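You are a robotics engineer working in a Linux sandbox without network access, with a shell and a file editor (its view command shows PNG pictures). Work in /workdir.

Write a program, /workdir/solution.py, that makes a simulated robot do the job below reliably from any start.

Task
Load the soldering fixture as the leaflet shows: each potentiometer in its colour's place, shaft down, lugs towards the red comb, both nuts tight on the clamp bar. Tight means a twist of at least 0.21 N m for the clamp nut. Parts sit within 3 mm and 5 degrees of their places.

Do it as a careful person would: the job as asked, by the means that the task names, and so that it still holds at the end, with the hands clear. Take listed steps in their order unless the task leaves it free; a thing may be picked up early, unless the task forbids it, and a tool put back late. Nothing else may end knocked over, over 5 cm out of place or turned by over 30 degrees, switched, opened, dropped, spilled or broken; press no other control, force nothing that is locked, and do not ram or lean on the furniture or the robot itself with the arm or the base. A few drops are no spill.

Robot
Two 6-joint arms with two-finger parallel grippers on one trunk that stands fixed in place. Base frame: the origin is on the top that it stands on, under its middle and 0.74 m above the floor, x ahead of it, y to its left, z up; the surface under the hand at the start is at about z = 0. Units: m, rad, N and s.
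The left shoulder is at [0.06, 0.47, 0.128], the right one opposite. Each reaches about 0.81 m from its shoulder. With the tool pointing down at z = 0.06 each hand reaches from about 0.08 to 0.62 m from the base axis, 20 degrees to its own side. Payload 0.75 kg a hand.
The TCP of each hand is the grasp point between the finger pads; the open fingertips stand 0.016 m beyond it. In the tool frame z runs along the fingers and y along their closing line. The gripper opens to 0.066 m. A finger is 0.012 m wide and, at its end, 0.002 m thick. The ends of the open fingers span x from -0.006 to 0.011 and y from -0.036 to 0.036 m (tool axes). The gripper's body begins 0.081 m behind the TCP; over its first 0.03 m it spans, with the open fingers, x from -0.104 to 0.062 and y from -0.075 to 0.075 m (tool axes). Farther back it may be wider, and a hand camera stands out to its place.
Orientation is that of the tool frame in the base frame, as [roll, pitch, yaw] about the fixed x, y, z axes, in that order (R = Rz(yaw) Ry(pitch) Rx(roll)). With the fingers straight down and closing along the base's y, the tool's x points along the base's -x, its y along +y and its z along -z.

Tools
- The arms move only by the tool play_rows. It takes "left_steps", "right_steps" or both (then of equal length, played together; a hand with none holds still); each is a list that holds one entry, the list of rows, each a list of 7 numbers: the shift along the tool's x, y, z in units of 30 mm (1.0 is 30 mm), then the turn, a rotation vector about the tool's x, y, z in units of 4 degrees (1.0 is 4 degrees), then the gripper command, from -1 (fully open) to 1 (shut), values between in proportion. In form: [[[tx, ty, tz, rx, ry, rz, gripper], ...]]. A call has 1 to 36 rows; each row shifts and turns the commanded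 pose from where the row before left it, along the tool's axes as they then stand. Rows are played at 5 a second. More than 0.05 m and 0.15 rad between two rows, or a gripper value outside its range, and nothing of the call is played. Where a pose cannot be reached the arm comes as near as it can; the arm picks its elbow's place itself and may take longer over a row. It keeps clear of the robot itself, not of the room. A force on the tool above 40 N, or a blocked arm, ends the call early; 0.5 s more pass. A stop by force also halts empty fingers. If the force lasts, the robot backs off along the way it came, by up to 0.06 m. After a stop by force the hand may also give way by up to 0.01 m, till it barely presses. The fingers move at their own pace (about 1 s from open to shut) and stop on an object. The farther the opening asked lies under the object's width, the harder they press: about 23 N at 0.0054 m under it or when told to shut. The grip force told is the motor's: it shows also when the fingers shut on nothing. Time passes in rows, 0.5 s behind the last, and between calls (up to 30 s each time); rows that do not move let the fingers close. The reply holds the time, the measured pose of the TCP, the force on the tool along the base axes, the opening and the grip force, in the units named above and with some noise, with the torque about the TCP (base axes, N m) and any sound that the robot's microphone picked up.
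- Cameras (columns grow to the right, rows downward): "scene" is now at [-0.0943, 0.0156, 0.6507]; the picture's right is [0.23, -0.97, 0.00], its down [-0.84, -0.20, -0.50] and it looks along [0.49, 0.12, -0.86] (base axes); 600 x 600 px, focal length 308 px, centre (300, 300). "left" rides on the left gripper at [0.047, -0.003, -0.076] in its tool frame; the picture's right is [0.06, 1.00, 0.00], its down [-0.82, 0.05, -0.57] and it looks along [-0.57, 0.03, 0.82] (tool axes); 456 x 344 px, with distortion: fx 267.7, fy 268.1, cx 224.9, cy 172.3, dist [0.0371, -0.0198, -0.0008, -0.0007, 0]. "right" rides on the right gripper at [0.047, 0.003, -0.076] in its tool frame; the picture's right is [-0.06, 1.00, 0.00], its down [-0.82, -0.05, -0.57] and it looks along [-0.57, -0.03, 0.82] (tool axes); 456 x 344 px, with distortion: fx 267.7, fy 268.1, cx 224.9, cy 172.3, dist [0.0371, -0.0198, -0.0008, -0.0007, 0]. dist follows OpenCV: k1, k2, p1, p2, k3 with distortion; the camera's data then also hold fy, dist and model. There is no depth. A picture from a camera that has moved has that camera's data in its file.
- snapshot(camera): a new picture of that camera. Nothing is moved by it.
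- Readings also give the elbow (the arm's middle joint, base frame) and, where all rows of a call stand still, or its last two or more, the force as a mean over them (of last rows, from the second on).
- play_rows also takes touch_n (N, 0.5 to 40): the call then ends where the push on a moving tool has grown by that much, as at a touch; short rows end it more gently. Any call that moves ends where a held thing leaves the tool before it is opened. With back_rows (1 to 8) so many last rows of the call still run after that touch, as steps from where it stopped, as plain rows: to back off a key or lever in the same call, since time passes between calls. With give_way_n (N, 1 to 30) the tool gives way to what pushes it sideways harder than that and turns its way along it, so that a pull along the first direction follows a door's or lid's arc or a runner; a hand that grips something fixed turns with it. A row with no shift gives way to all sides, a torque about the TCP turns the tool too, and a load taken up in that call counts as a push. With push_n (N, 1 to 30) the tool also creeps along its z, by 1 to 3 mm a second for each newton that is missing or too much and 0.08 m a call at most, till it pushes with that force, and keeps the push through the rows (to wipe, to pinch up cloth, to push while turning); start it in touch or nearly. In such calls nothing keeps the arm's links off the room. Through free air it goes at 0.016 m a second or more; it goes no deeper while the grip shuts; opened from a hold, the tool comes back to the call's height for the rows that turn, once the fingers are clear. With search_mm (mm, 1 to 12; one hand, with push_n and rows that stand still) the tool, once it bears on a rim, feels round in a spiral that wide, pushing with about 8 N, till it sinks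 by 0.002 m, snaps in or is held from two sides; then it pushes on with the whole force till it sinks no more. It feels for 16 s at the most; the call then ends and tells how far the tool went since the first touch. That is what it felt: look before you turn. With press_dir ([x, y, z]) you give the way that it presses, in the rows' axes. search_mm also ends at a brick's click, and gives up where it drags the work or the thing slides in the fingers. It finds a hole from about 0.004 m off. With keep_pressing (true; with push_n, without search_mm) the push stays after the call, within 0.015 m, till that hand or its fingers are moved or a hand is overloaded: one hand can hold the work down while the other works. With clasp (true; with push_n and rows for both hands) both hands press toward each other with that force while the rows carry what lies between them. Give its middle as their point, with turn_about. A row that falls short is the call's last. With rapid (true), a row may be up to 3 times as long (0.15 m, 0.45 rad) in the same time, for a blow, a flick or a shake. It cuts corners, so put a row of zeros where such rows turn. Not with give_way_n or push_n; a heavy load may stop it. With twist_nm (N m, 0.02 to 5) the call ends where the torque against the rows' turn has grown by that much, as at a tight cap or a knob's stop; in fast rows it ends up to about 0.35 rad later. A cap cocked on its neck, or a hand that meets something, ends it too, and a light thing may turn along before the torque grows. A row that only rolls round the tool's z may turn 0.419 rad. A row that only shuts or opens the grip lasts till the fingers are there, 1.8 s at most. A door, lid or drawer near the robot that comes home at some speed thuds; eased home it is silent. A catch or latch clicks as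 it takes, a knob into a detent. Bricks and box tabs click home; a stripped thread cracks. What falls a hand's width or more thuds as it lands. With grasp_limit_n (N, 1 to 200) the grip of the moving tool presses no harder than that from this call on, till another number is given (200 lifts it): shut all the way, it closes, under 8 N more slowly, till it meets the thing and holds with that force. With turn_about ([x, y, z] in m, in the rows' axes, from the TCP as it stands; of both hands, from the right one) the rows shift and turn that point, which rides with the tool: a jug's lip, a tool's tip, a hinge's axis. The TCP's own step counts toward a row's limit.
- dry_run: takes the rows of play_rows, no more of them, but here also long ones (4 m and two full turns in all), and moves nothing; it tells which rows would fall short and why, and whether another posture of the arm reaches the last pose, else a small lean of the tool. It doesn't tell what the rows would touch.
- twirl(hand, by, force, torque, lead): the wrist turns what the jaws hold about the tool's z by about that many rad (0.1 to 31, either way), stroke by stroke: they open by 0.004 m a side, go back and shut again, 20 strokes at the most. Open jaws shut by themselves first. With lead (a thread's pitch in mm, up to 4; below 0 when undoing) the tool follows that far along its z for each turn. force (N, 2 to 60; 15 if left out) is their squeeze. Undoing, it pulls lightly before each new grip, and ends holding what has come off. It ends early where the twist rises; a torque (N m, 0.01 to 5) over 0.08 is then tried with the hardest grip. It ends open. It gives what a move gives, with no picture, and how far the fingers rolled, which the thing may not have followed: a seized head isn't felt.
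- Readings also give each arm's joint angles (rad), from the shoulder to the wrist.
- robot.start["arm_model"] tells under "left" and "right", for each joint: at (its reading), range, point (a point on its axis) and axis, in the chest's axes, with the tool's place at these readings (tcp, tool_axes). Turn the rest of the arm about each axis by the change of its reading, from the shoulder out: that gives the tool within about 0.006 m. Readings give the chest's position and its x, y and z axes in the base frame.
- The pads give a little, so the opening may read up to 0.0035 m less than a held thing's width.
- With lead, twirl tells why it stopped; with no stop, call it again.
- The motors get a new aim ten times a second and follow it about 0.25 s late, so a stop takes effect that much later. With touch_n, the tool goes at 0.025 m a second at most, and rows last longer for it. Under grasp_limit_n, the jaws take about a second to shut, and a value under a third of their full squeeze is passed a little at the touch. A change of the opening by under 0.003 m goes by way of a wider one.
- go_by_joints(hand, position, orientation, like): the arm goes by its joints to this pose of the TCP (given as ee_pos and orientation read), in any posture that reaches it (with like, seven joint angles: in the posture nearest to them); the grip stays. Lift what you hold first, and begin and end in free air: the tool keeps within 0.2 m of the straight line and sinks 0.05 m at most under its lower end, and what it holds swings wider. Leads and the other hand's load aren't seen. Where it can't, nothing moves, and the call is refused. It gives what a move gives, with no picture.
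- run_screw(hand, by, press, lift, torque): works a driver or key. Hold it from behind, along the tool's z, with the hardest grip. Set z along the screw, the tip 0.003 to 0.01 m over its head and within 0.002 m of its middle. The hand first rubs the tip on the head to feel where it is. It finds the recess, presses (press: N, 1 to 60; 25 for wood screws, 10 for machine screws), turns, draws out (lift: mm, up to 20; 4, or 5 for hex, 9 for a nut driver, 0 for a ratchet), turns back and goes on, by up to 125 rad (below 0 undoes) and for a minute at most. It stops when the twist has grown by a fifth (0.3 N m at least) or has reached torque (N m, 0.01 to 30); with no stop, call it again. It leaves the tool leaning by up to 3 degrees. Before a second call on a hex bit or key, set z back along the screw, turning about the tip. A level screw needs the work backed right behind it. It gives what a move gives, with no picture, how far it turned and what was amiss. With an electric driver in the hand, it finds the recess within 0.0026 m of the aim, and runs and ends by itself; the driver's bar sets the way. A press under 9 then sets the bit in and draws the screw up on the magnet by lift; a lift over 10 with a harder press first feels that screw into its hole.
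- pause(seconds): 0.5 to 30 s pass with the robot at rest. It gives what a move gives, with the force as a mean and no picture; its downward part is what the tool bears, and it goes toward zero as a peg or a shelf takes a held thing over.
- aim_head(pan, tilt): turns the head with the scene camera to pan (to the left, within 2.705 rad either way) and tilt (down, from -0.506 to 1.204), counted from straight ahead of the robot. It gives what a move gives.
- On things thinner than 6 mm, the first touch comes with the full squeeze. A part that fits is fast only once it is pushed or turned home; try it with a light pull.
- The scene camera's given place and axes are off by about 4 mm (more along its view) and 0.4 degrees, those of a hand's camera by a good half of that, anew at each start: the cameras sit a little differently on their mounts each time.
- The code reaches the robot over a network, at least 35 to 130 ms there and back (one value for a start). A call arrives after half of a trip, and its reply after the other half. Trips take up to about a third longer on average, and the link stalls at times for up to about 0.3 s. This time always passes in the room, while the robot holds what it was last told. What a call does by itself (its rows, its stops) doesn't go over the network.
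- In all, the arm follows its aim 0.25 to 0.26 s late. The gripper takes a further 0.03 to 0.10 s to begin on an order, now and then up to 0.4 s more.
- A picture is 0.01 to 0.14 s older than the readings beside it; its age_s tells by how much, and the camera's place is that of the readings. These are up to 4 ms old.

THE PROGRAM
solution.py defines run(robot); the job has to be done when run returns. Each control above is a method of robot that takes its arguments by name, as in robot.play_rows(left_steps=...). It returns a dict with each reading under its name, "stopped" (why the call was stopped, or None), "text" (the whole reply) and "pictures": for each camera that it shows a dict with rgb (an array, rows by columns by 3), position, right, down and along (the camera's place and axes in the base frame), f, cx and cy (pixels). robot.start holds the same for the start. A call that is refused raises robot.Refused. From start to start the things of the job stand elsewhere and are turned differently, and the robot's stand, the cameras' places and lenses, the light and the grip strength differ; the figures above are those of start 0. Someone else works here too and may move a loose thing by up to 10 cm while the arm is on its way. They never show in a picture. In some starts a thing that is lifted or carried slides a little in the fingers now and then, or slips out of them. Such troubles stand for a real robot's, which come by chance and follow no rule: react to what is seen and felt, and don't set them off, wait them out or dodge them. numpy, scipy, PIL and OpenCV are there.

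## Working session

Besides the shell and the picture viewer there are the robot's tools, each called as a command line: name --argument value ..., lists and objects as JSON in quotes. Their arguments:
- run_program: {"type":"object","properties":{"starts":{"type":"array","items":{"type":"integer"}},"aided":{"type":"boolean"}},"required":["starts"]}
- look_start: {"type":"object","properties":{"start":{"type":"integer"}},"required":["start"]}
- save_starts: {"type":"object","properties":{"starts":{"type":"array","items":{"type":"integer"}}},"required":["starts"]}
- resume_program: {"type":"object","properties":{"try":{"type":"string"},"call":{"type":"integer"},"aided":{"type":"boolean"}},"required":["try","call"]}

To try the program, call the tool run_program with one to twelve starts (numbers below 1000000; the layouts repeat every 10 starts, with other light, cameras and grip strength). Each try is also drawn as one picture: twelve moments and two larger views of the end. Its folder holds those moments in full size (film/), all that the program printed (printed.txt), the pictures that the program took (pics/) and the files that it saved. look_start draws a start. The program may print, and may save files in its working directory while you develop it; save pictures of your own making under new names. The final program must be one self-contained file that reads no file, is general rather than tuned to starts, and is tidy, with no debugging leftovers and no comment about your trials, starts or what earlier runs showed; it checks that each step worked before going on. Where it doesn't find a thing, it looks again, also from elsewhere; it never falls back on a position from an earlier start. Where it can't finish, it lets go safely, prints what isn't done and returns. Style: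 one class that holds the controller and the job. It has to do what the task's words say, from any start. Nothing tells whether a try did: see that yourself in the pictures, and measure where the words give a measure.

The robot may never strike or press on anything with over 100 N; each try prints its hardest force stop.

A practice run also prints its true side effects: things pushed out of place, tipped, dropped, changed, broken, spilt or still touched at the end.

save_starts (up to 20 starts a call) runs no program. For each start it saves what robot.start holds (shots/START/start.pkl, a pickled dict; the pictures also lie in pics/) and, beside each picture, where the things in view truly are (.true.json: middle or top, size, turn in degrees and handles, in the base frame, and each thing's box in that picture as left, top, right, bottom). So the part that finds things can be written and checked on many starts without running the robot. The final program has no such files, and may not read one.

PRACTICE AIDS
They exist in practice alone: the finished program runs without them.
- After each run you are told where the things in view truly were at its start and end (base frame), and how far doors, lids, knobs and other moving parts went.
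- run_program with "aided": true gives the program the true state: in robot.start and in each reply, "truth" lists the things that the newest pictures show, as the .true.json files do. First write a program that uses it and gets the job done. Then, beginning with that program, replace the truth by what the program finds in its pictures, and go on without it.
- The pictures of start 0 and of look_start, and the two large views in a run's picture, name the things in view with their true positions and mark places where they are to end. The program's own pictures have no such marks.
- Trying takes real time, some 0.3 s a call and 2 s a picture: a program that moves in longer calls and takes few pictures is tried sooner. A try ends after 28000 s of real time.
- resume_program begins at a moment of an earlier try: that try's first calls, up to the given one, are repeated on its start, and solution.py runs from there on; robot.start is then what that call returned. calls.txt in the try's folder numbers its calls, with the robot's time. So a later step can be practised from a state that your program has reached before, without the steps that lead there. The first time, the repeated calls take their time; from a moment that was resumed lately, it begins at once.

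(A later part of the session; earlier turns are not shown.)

resume_program --try "013_start0" --call 346

```text
start 0: the program ran to its end; ended at 851 s after 65 calls; force stops 0; side effects: row clamp is still touched; row nut0 is still touched; picture: runs/016_start0/film.png
truly, at the start (base frame, m): nest bar middle [0.205, -0.105, 0.013], turned -4.0 degrees; clamp bar middle [0.225, -0.197, 0.007], turned 13.0 degrees; lead comb middle [0.294, -0.278, 0.014], turned -177.0 degrees; green potentiometer middle [0.141, 0.342, 0.016], turned 21.0 degrees; green potentiometer middle [0.395, 0.313, 0.016], turned 61.0 degrees; blue potentiometer middle [0.352, 0.523, 0.016], turned 94.0 degrees; green potentiometer middle [0.389, 0.175, 0.016], turned 38.0 degrees; blue potentiometer middle [0.44, 0.332, 0.016], turned -13.0 degrees; blue potentiometer middle [0.343, 0.28, 0.016], turned 44.0 degrees; green potentiometer middle [0.247, 0.542, 0.016], turned 86.0 degrees; blue potentiometer middle [0.157, 0.233, 0.016], turned -151.0 degrees; clamp nut middle [0.138, 0.082, 0.008], turned 68.0 degrees; clamp nut middle [0.377, 0.122, 0.008], turned 94.0 degrees; thumb nut middle [0.403, -0.468, 0.008], turned 90.0 degrees; thumb nut middle [0.338, -0.468, 0.008], turned 90.0 degrees; spacer middle [0.273, -0.468, 0.017], turned 90.0 degrees
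truly, at the end (base frame, m): nest bar middle [0.298, 0.129, 0.025], turned -90.0 degrees; clamp bar middle [0.295, 0.13, 0.063], turned -91.0 degrees; lead comb middle [0.233, 0.13, 0.026], turned 90.0 degrees; green potentiometer middle [0.293, 0.145, 0.03], turned -90.0 degrees; green potentiometer middle [0.293, 0.206, 0.03], turned -90.0 degrees; blue potentiometer middle [0.292, 0.021, 0.03], turned -89.0 degrees; green potentiometer middle [0.293, 0.238, 0.03], turned -91.0 degrees; blue potentiometer middle [0.292, 0.083, 0.03], turned -90.0 degrees; blue potentiometer middle [0.292, 0.114, 0.03], turned -90.0 degrees; green potentiometer middle [0.292, 0.052, 0.03], turned -89.0 degrees; blue potentiometer middle [0.292, 0.176, 0.03], turned -90.0 degrees; clamp nut middle [0.295, -0.013, 0.091], turned 52.0 degrees; clamp nut middle [0.298, 0.272, 0.066], turned -38.0 degrees; dimmer board middle [0.308, -0.365, 0.029], turned 0.0 degrees; spacer middle [0.273, -0.468, 0.017], turned 90.0 degrees; thumb nut middle [0.338, -0.468, 0.008], turned 90.0 degrees
018 3 [292.49 -12.06 101.71] [-1.11  0.73  0.88  0.04  1.58 -0.07] 0.3
[400 838s]   glide l 12  dq [  3.82 -10.68  25.17   2.05 -15.67   6.44] miss mm [ 1.34  2.82 -1.74] F [-3.7, 6.5, -0.5]
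[401 838s]   fit 104 ['left'] {'plate': 0.92, 'nest': 0.65, 'clamp': 0.01, 'nut 10': 0.96} dl -0.31 0.69 -0.12 0.34 0.05 -0.04 | in hand 1.05 -1.23 -0.02 -0.24 -0.27 -0.30
[402 840s]   glide l 4  dq [ 6.66 -7.48 -7.78 -1.87  8.05  0.52] miss mm [3.01 1.21 6.39] F [-1.4, 3.1, 8.3]
[403 840s]   fit 105 ['left'] {'plate': 0.91, 'nest': 0.73, 'clamp': 0.0, 'nut 10': 0.92} dl -0.21 0.30 0.02 0.12 0.03 0.05 | in hand 0.06 -0.08 -0.08 -0.18 -0.10 -0.23
[404 841s]   glide l 1  dq [  4.2  -15.47   3.69   5.76  -5.42  -4.52] miss mm [3.4  0.87 7.3 ] F [1.2, 2.1, 17.5]
[405 842s]   glide l 1  dq [  5.85 -10.39  -4.83   1.4    1.82  -2.64] miss mm [3.53 0.67 7.09] F [-1.4, 7.9, 14.8]
[406 843s]   glide l 1  dq [  4.43 -10.44  -3.92   4.45   0.31   1.92] miss mm [3.44 0.49 6.85] F [-0.8, 8.3, 16.3]
[407 844s]   glide l 1  dq [ 0.32 -9.44 -5.1  15.71  0.14  1.72] miss mm [3.57 0.26 6.69] F [3.0, 7.8, 19.1]
[407 844s]  settled 4.02 0.19 6.80 -0.33 -0.70 0.01
[408 846s]   glide l 7 touch dq [ 0.81 27.44 -3.54  8.78 -9.86  5.38] miss mm [  2.6   -0.27 -13.85] F [7.4, -3.4, 5.4]
[408 846s]  touched nut 10 2.55 0.04 -13.88 0.94 -0.08 -0.32 z 49.3 push 5.4
TRY from 4.03 0.20 9.30 -0.33 -0.70 0.01 to 2.54 0.04 -17.88 0.94 -0.08 -0.32 [7.4, -3.4, 5.4] [0.2, -0.08, -0.18]
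[409 849s]   glide l 8 touch dq [ -2.82  39.6  -19.98  -1.76  18.13  22.44] miss mm [ -2.    -0.19 -15.48] F [0.7, 2.4, -4.2]
[409 849s]  touched nut 10 -2.50 0.43 -15.54 1.87 1.10 -1.44 z 61.6 push -4.2
[410 851s]   glide l 5  dq [-3.22 23.26 -3.17 -2.42  4.3  24.24] miss mm [ -2.47  -0.06 -11.65] F [2.7, -5.1, 1.5]
[411 851s]   fit 106 ['left'] {'plate': 1.0, 'nest': 0.72, 'comb': 0.95, 'clamp': 0.0, 'blue 6': 0.36, 'nut 10': 0.04} dl -0.26 -0.16 -0.53 0.05 0.13 -0.01 | in hand -0.00 -0.00 0.00 0.00 0.00 0.00
[411 851s]   fit 107 ['left'] {'nut 10': 0.23} dl 0.00 0.00 0.00 0.00 0.00 0.00 | in hand 0.00 0.00 0.00 0.00 0.00 0.00
Traceback (most recent call last):
  File "solution.py", line 1602, in run
    try: experiment(L)
         ~~~~~~~~~~^^^
  File "solution.py", line 1619, in experiment
    L.check_load(name,cams)
    ~~~~~~~~~~~~^^^^^^^^^^^
  File "solution.py", line 1403, in check_load
    raise RuntimeError(f"the {thing.kind} part has shifted in the fingers")
RuntimeError: the nut part has shifted in the fingers
```

```bash
cd /workdir && grep -vE "glide|route" runs/016_start0/printed.txt | cut -c1-900 | head -120
```

```text
[346 0s] plan nut 9 372.28 122.34 -0.00 0.01 0.04 -0.03 left grasp -0.00 0.00 21.00 46.59 173.87 -0.00 seat 0.9
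[349 573s]   fit 97 ['left'] {'plate': 1.0, 'nut 9': 0.88} dl 0.41 -0.25 0.32 -0.02 0.07 0.02
[355 579s]  settled -0.19 -0.93 -0.73 -0.03 0.70 0.10
[356 580s]   grip left 0 0.0284 22.8
[359 585s]   fit 98 ['left'] {'plate': 0.0, 'rack': 1.0, 'nest': 0.8, 'comb': 0.82, 'clamp': 0.69, 'nut 9': 0.95} dl 0.28 -0.39 -0.33 -0.01 0.17 -0.01 | in hand 0.37 -0.15 -0.28 -0.17 -0.14 -0.26
[361 587s]   fit 99 ['left'] {'plate': 0.2, 'rack': 1.0, 'nest': 0.74, 'comb': 0.77, 'clamp': 0.47, 'nut 9': 0.91} dl -0.10 0.10 0.27 0.00 0.05 0.02 | in hand 0.02 -0.01 -0.01 0.04 -0.04 -0.24
[365 591s]  settled 0.36 -0.17 0.26 0.03 -0.06 -0.02
[366 593s]  touched nut 9 0.88 -0.09 4.45 -0.09 -0.18 0.04 z 68.1 push 19.4
TRY from 0.37 -0.17 2.76 0.03 -0.06 -0.02 to 0.86 -0.10 0.45 -0.09 -0.18 0.04 [-2.9, 3.0, 19.4] [0.12, 0.2, 0.02]
[367 594s]  touched nut 9 -1.11 -0.08 -1.44 0.15 0.16 -0.09 z 76.2 push -2.0
[369 595s]   fit 100 ['left'] {'plate': 0.12, 'rack': 1.0, 'nest': 0.81, 'comb': 0.77, 'nut 9': 0.94} dl 0.23 -0.20 0.10 0.00 0.08 -0.01 | in hand -1.24 0.66 -1.24 -0.00 0.21 0.12
[373 600s]  settled 0.05 0.32 -1.60 -0.56 -0.24 -0.04
[374 601s]  touched nut 9 0.07 0.45 3.19 0.06 -0.48 -0.02 z 66.8 push 10.1
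TRY from 0.06 0.33 0.90 -0.56 -0.24 -0.04 to 0.06 0.45 -0.81 0.06 -0.48 -0.02 [-2.7, 5.1, 10.1] [-0.06, 0.18, -0.04]
[374 601s] CHECKPOINT down 374
   !! twirl ['t: 663.6', 'fingers rolled: 18.5', 'strokes: 7']
TWIRL t: 663.6
left_ee_pos: [0.3005, 0.2787, 0.0824]
left_orientation: [-3.077, 0.035, -0.138]
left_wrist_force: [0.9, -1.2, -0.2]
left_mean force: [0.75, -0.35, 0.6]
left_wrist_torque: [0.05, 0.02, -0.03]
left_opening: 0.0422
left_grip_force: 0.1
left_joint angles: [0.696, -0.005, 0.0, 2.087, -0.04, 1.122, -2.567]
left_elbow: [0.104, 0.4329, 0.4278]
right_ee_pos: [0.3379, -0.4163, 0.2869]
right_orientation: [-3.133, 0.028, -3.112]
right_wrist_force: [0.2, -0.1, -0.7]
right_mean force: [0.28, -0.05, -0.08]
right_wrist_torque: [0.03, -0.04, -0.02]
right_opening: 0.0657
right_grip_force: 0.1
right_joint angles: [0.199, -0.253, 0.0, 1.644, -0.012, 1.724, 0.168]
right_elbow: [0.0428, -0.4729, 0.4329]
chest position: [-0.0, -0.0, 0.1278]
chest axes: [[1.0, 0.0, 0.0], [0.0, 1.0, 0.0], [0.0, 0.0, 1.0]]
head pan, tilt: [0.234, 1.044]
fingers rolled: 18.5
strokes: 7 {'stopped': None, 't': 663.6, 'left_ee_pos': [0.3005, 0.2787, 0.0824], 'left_orientation': [-3.077, 0.035, -0.138], 'left_wrist_force': [0.9, -1.2, -0.2], 'left_mean force': [0.75, -0.35, 0.6], 'left_wrist_torque': [0.05, 0.02, -0.03], 'left_opening': 0.0422, 'left_grip_force': 0.1, 'left_joint angles': [0.696, -0.005, 0.0, 2.087, -0.04, 1.122, -2.567], 'left_elbow': [0.104, 0.4329, 0.4278], 'right_ee_pos': [0.3379, -0.4163, 0.2869], 'right_orientation': [-3.133, 0.028, -3.112], 'right_wrist_force': [0.2, -0.1, -0.7], 'right_mean force': [0.28, -0.05, -0.08], 'right_wrist_torque': [0.03, -0.04, -0.02], 'right_opening': 0.0657, 'right_grip_force': 0.1, 'right_joint angles': [0.199, -0.253, 0.0, 1.644, -0.012, 1.724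, 0.168], 'right_elbow': [0.0428, -0.4729, 0.4329], 'chest position': [-0.0, -0.0, 0.1278], 'chest axes': [[1.0, 0.0, 0.0], [0.0, 1.0, 0.0], [0.0, 0.0, 1.0]], 'head p
 tool vs seat -0.54 1.07 22.34 -178.69 11.06 1.17 q [-0.7  -0.01  2.09  0.04  1.12  2.57]
   !! twirl ['t: 725.4', 'fingers rolled: 15.708', 'strokes: 6']
TWIRL t: 725.4
left_ee_pos: [0.3024, 0.2787, 0.0798]
left_orientation: [-3.079, 0.028, -0.103]
left_wrist_force: [-0.3, 0.1, 0.9]
left_mean force: [-0.49, -0.24, 0.51]
left_wrist_torque: [0.1, 0.07, 0.02]
left_opening: 0.0422
left_grip_force: 0.2
left_joint angles: [0.693, 0.0, 0.0, 2.091, -0.042, 1.108, -2.532]
left_elbow: [0.106, 0.432, 0.4281]
right_ee_pos: [0.3377, -0.4163, 0.2873]
right_orientation: [-3.135, 0.028, -3.112]
right_wrist_force: [0.7, -0.2, 0.6]
right_mean force: [-0.02, 0.0, 0.2]
right_wrist_torque: [0.02, -0.03, -0.01]
right_opening: 0.0657
right_grip_force: 0.0
right_joint angles: [0.199, -0.253, 0.0, 1.644, -0.012, 1.724, 0.168]
right_elbow: [0.0428, -0.4729, 0.4329]
chest position: [-0.0, -0.0, 0.1278]
chest axes: [[1.0, 0.0, 0.0], [0.0, 1.0, 0.0], [0.0, 0.0, 1.0]]
head pan, tilt: [0.234, 1.044]
fingers rolled: 15.708
strokes: 6 {'stopped': None, 't': 725.4, 'left_ee_pos': [0.3024, 0.2787, 0.0798], 'left_orientation': [-3.079, 0.028, -0.103], 'left_wrist_force': [-0.3, 0.1, 0.9], 'left_mean force': [-0.49, -0.24, 0.51], 'left_wrist_torque': [0.1, 0.07, 0.02], 'left_opening': 0.0422, 'left_grip_force': 0.2, 'left_joint angles': [0.693, 0.0, 0.0, 2.091, -0.042, 1.108, -2.532], 'left_elbow': [0.106, 0.432, 0.4281], 'right_ee_pos': [0.3377, -0.4163, 0.2873], 'right_orientation': [-3.135, 0.028, -3.112], 'right_wrist_force': [0.7, -0.2, 0.6], 'right_mean force': [-0.02, 0.0, 0.2], 'right_wrist_torque': [0.02, -0.03, -0.01], 'right_opening':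 0.0657, 'right_grip_force': 0.0, 'right_joint angles': [0.199, -0.253, 0.0, 1.644, -0.012, 1.724, 0.168], 'right_elbow': [0.0428, -0.4729, 0.4329], 'chest position': [-0.0, -0.0, 0.1278], 'chest axes': [[1.0, 0.0, 0.0], [0.0, 1.0, 0.0], [0.0, 0.0, 1.0]], 'head pan, tilt
 tool vs seat 0.96 0.78 19.76 -178.95 7.86 1.06 q [-0.69 -0.    2.09  0.04  1.11  2.53]
   !! twirl ['t: 794.9', 'fingers rolled: 12.741', 'strokes: 5']
TWIRL t: 794.9
left_ee_pos: [0.303, 0.2798, 0.0808]
left_orientation: [-3.086, 0.035, -0.3]
left_wrist_force: [1.1, 0.4, 1.1]
left_mean force: [1.94, -1.19, 0.2]
left_wrist_torque: [0.04, 0.08, 0.03]
left_opening: 0.066
left_grip_force: 0.1
left_joint angles: [0.689, -0.003, 0.0, 2.091, -0.044, 1.108, -2.735]
left_elbow: [0.1048, 0.4329, 0.428]
right_ee_pos: [0.3376, -0.4163, 0.2874]
right_orientation: [-3.135, 0.03, -3.112]
right_wrist_force: [0.2, -0.4, -0.4]
right_mean force: [0.16, 0.21, 0.02]
right_wrist_torque: [-0.01, 0.01, -0.01]
right_opening: 0.0657
right_grip_force: 0.0
right_joint angles: [0.199, -0.253, 0.0, 1.644, -0.012, 1.724, 0.168]
right_elbow: [0.043, -0.474, 0.433]
chest position: [-0.0, -0.0, 0.1278]
chest axes: [[1.0, 0.0, 0.0], [0.0, 1.0, 0.0], [0.0, 0.0, 1.0]]
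head pan, tilt: [0.234, 1.044]
fingers rolled: 12.741
strokes: 5 {'stopped': None, 't': 794.9, 'left_ee_pos': [0.303, 0.2798, 0.0808], 'left_orientation': [-3.086, 0.035, -0.3], 'left_wrist_force': [1.1, 0.4, 1.1], 'left_mean force': [1.94, -1.19, 0.2], 'left_wrist_torque': [0.04, 0.08, 0.03], 'left_opening': 0.066, 'left_grip_force': 0.1, 'left_joint angles': [0.689, -0.003, 0.0, 2.091, -0.044, 1.108, -2.735], 'left_elbow': [0.1048, 0.4329, 0.428], 'right_ee_pos': [0.3376, -0.4163, 0.2874], 'right_orientation': [-3.135, 0.03, -3.112], 'right_wrist_force': [0.2, -0.4, -0.4], 'right_mean force': [0.16, 0.21, 0.02], 'right_wrist_torque': [-0.01, 0.01, -0.01], 'right_opening': 0.0657, 'right_grip_force': 0.0, 'right_joint angles': [0.199, -0.253, 0.0, 1.644, -0.012, 1.724, 0.168], 'right_elbow': [0.043, -0.474, 0.433], 'chest position': [-0.0, -0.0, 0.1278], 'chest axes': [[1.0, 0.0, 0.0], [0.0, 1.0, 0.0], [0.0, 0.0, 1.0]], 'head pan, tilt': [
 tool vs seat 1.65 1.90 20.79 -177.41 25.58 0.91 q [-0.69 -0.    2.09  0.04  1.11  2.73]
   !! twirl ['t: 818.9', 'fingers rolled: 0.681', 'strokes: 2', 'stopped: the twist at the wrist rose to the torque asked for']
TWIRL t: 818.9
left_ee_pos: [0.3007, 0.2792, 0.0823]
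left_orientation: [-3.135, -0.084, 1.855]
left_wrist_force: [0.9, -0.9, -0.2]
left_mean force: [-0.08, 0.12, 0.06]
left_wrist_torque: [0.07, 0.02, -0.03]
left_opening: 0.0422
left_grip_force: 0.1
left_joint angles: [0.696, 0.003, 0.0, 2.079, -0.045, 1.136, -0.569]
left_elbow: [0.106, 0.4309, 0.4279]
right_ee_pos: [0.3376, -0.4163, 0.2874]
right_orientation: [-3.135, 0.03, -3.112]
right_wrist_force: [-1.0, -0.2, -0.4]
right_mean force: [-0.17, 0.02, -0.18]
right_wrist_torque: [0.0, -0.03, 0.01]
right_opening: 0.0657
right_grip_force: 0.2
right_joint angles: [0.199, -0.253, 0.0, 1.644, -0.012, 1.724, 0.168]
right_elbow: [0.043, -0.474, 0.433]
chest position: [-0.0, -0.0, 0.1278]
chest axes: [[1.0, 0.0, 0.0], [0.0, 1.0, 0.0], [0.0, 0.0, 1.0]]
head pan, tilt: [0.234, 1.044]
fingers rolled: 0.681
strokes: 2
stopped: the twist at the wrist rose to the torque asked for {'stopped': 'the twist at the wrist rose to the torque asked for', 't': 818.9, 'left_ee_pos': [0.3007, 0.2792, 0.0823], 'left_orientation': [-3.135, -0.084, 1.855], 'left_wrist_force': [0.9, -0.9, -0.2], 'left_mean force': [-0.08, 0.12, 0.06], 'left_wrist_torque': [0.07, 0.02, -0.03], 'left_opening': 0.0422, 'left_grip_force': 0.1, 'left_joint angles': [0.696, 0.003, 0.0, 2.079, -0.045, 1.136, -0.569], 'left_elbow': [0.106, 0.4309, 0.4279], 'right_ee_pos': [0.3376, -0.4163, 0.2874], 'right_orientation': [-3.135, 0.03, -3.112], 'right_wrist_force': [-1.0, -0.2, -0.4], 'right_mean force': [-0.17, 0.02, -0.18], 'right_wrist_torque': [0.0, -0.03, 0.01], 'right_opening': 0.0657, 'right_grip_force': 0.2, 'right_joint angles': [0.199, -0.253, 0.0, 1.644, -0.012, 1.724, 0.168], 'right_elbow': [0.043, -0.474, 0.433], 'chest position': [
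 tool vs seat -0.85 1.18 22.13 -105.63 -143.16 -0.87 q [-0.7   0.    2.08  0.04  1.14  0.57]
```

View /workdir/runs/016_start0/film.png

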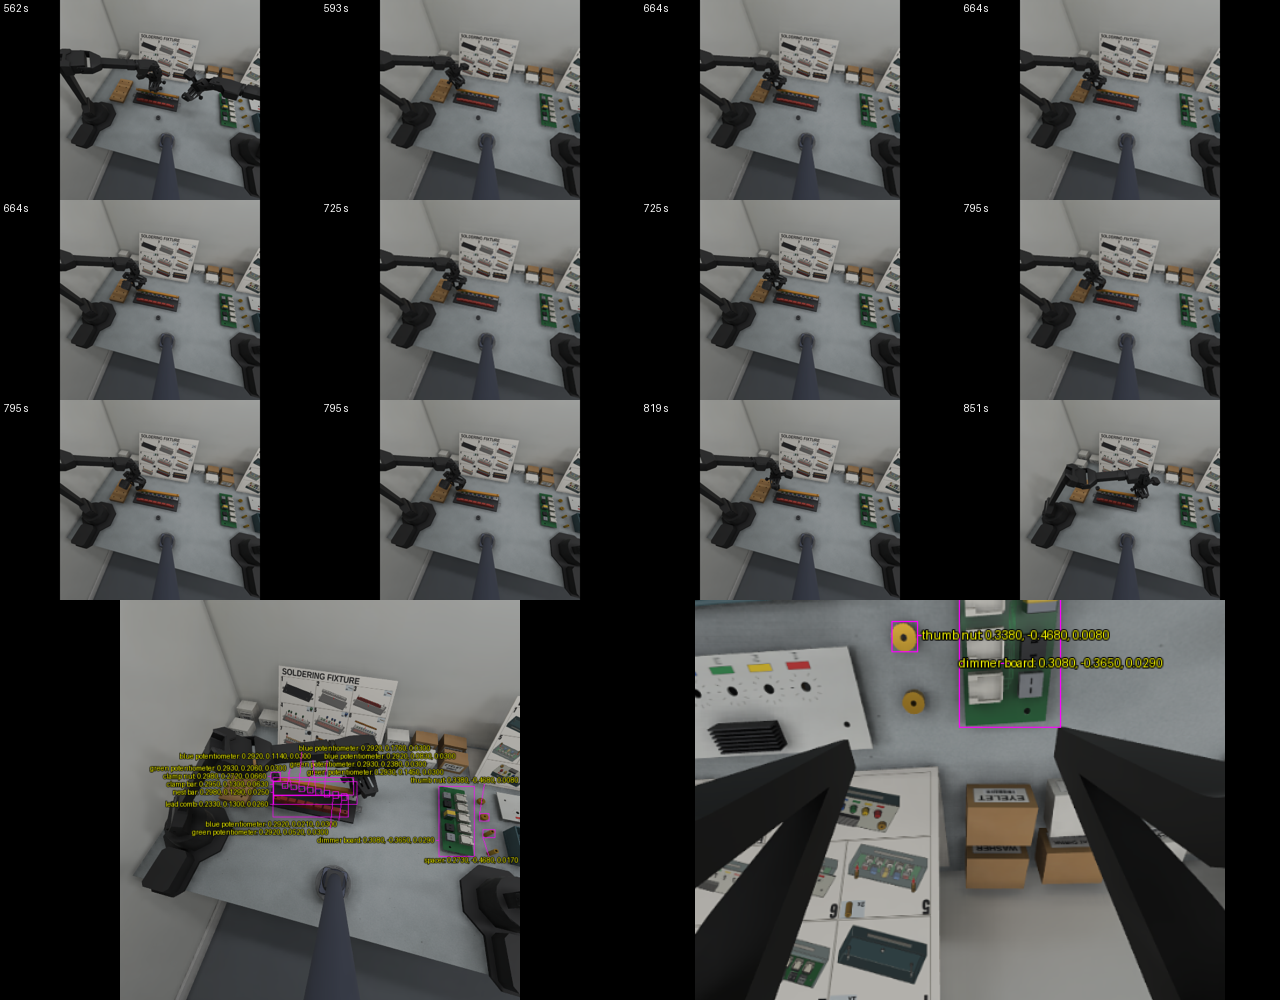

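```bash
cd /workdir && grep -E "NUT|CHECK|fit " runs/016_start0/printed.txt | cut -c1-300; ls -la --time-style=full-iso runs/016_start0 | awk '{print $7,$9}' | head -60; cat runs/016_start0/calls.txt | sed -n 370,392p | cut -c1-200
```

```text
[349 573s]   fit 97 ['left'] {'plate': 1.0, 'nut 9': 0.88} dl 0.41 -0.25 0.32 -0.02 0.07 0.02
[359 585s]   fit 98 ['left'] {'plate': 0.0, 'rack': 1.0, 'nest': 0.8, 'comb': 0.82, 'clamp': 0.69, 'nut 9': 0.95} dl 0.28 -0.39 -0.33 -0.01 0.17 -0.01 | in hand 0.37 -0.15 -0.28 -0.17 -0.14 -0.26
[361 587s]   fit 99 ['left'] {'plate': 0.2, 'rack': 1.0, 'nest': 0.74, 'comb': 0.77, 'clamp': 0.47, 'nut 9': 0.91} dl -0.10 0.10 0.27 0.00 0.05 0.02 | in hand 0.02 -0.01 -0.01 0.04 -0.04 -0.24
[369 595s]   fit 100 ['left'] {'plate': 0.12, 'rack': 1.0, 'nest': 0.81, 'comb': 0.77, 'nut 9': 0.94} dl 0.23 -0.20 0.10 0.00 0.08 -0.01 | in hand -1.24 0.66 -1.24 -0.00 0.21 0.12
[374 601s] CHECKPOINT down 374
[387 819s]   fit 101 ['left'] {'plate': 0.73, 'nest': 0.8, 'comb': 0.86, 'clamp': 0.4, 'green 1': 0.0, 'green 4': 0.05, 'blue 5': 0.2, 'blue 7': 0.17, 'blue 8': 0.09, 'nut 9': 0.77} dl 0.35 -0.16 -0.28 -0.07 0.05 -0.16
NUT -0.47 1.04 -0.62 -0.34 -0.41 0.00
[387 819s] CHECKPOINT twirled 387
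[390 821s]   fit 102 ['left'] {'plate': 0.75, 'nest': 0.83, 'comb': 0.91, 'clamp': 0.38, 'green 1': 0.0, 'green 2': 0.0, 'green 3': 0.07, 'green 4': 0.0, 'blue 5': 0.06, 'blue 6': 0.17, 'blue 7': 0.0, 'blue 8': 0.0, 'nut 9': 0.6} dl 0.11 -0.22 0.12 -0.03 -0.05 0.00
NUT -0.52 1.05 -0.59 -0.46 -0.43 0.00
[392 826s]   fit 103 ['left'] {'plate': 0.99, 'comb': 0.7, 'nut 10': 0.85} dl -0.34 0.26 0.44 -0.00 -0.15 0.06
[401 838s]   fit 104 ['left'] {'plate': 0.92, 'nest': 0.65, 'clamp': 0.01, 'nut 10': 0.96} dl -0.31 0.69 -0.12 0.34 0.05 -0.04 | in hand 1.05 -1.23 -0.02 -0.24 -0.27 -0.30
[403 840s]   fit 105 ['left'] {'plate': 0.91, 'nest': 0.73, 'clamp': 0.0, 'nut 10': 0.92} dl -0.21 0.30 0.02 0.12 0.03 0.05 | in hand 0.06 -0.08 -0.08 -0.18 -0.10 -0.23
[411 851s]   fit 106 ['left'] {'plate': 1.0, 'nest': 0.72, 'comb': 0.95, 'clamp': 0.0, 'blue 6': 0.36, 'nut 10': 0.04} dl -0.26 -0.16 -0.53 0.05 0.13 -0.01 | in hand -0.00 -0.00 0.00 0.00 0.00 0.00
[411 851s]   fit 107 ['left'] {'nut 10': 0.23} dl 0.00 0.00 0.00 0.00 0.00 0.00 | in hand 0.00 0.00 0.00 0.00 0.00 0.00
 
19:01:38.771114972 .
18:54:42.155102091 ..
00:00:00.000000000 calls.txt
18:55:22.783232400 cp_374.pkl
18:59:29.678561184 cp_387.pkl
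18:54:52.967102425 f097_left.jpg
18:55:04.656942815 f098_left.jpg
18:55:07.402612824 f099_left.jpg
18:55:16.868058596 f100_left.jpg
18:59:29.676384976 f101_left.jpg
18:59:32.564856565 f102_left.jpg
18:59:38.247680463 f103_left.jpg
18:59:52.054918962 f104_left.jpg
18:59:57.964776290 f105_left.jpg
19:00:30.638714435 f106_left.jpg
19:00:30.692201050 f107_left.jpg
19:01:38.759114971 film
00:00:00.000000000 film.png
19:00:30.699112867 log.pkl
19:00:30.344384280 pics
19:00:30.692201050 printed.txt
18:54:42.160346708 solution.py
370 596.5 s play_rows
371 597.5 s play_rows
372 598.6 s play_rows
373 599.6 s play_rows
374 601.1 s play_rows
375 663.6 s twirl
376 663.7 s snapshot
377 663.7 s snapshot
378 725.4 s twirl
379 725.4 s snapshot
380 725.5 s snapshot
381 794.9 s twirl
382 795.0 s snapshot
383 795.0 s snapshot
384 818.9 s twirl
385 818.9 s snapshot
386 819.0 s snapshot
387 819.0 s snapshot
388 820.4 s play_rows
389 821.1 s go_by_joints
390 821.2 s snapshot
391 826.5 s play_rows
392 826.6 s snapshot
```

```bash
cd /workdir && cp solution.py tmp/keep.py && cat > solution.py <<'E'
import time
def run(robot):
    t=time.time();print('begin',time.strftime('%X'))
    for k in range(3):
        robot.play_rows(left_steps=[[[0,0,0,0,0,(-1)**k*0.5,-1]]*36])
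    print('end',time.strftime('%X'),time.time()-t)
E
```

```text
(no output)
```

run_program --starts '[0,0,0,0]'

```text
start 0: the program ran to its end; ended at 23 s after 3 calls; force stops 0; side effects: none; picture: runs/017_start0/film.png
truly, at the start (base frame, m): nest bar middle [0.205, -0.105, 0.013], turned -4.0 degrees; clamp bar middle [0.225, -0.197, 0.007], turned 13.0 degrees; lead comb middle [0.294, -0.278, 0.014], turned -177.0 degrees; green potentiometer middle [0.141, 0.342, 0.016], turned 21.0 degrees; green potentiometer middle [0.395, 0.313, 0.016], turned 61.0 degrees; blue potentiometer middle [0.352, 0.523, 0.016], turned 94.0 degrees; green potentiometer middle [0.389, 0.175, 0.016], turned 38.0 degrees; blue potentiometer middle [0.44, 0.332, 0.016], turned -13.0 degrees; blue potentiometer middle [0.343, 0.28, 0.016], turned 44.0 degrees; green potentiometer middle [0.247, 0.542, 0.016], turned 86.0 degrees; blue potentiometer middle [0.157, 0.233, 0.016], turned -151.0 degrees; clamp nut middle [0.138, 0.082, 0.008], turned 68.0 degrees; clamp nut middle [0.377, 0.122, 0.008], turned 94.0 degrees; thumb nut middle [0.403, -0.468, 0.008], turned 90.0 degrees; thumb nut middle [0.338, -0.468, 0.008], turned 90.0 degrees; spacer middle [0.273, -0.468, 0.017], turned 90.0 degrees
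truly, at the end (base frame, m): nest bar middle [0.205, -0.105, 0.013], turned -4.0 degrees; clamp bar middle [0.225, -0.197, 0.007], turned 13.0 degrees; lead comb middle [0.294, -0.278, 0.014], turned -177.0 degrees; green potentiometer middle [0.141, 0.342, 0.016], turned 21.0 degrees; green potentiometer middle [0.395, 0.313, 0.016], turned 61.0 degrees; blue potentiometer middle [0.352, 0.523, 0.016], turned 94.0 degrees; green potentiometer middle [0.389, 0.175, 0.016], turned 38.0 degrees; blue potentiometer middle [0.44, 0.332, 0.016], turned -13.0 degrees; blue potentiometer middle [0.343, 0.28, 0.016], turned 44.0 degrees; green potentiometer middle [0.247, 0.542, 0.016], turned 86.0 degrees; blue potentiometer middle [0.157, 0.233, 0.016], turned -151.0 degrees; clamp nut middle [0.138, 0.082, 0.008], turned 68.0 degrees; clamp nut middle [0.377, 0.122, 0.008], turned 94.0 degrees; thumb nut middle [0.403, -0.468, 0.008], turned 90.0 degrees; thumb nut middle [0.338, -0.468, 0.008], turned 90.0 degrees; spacer middle [0.273, -0.468, 0.017], turned 90.0 degrees
begin 19:05:05
end 19:05:17 12.528366804122925
```

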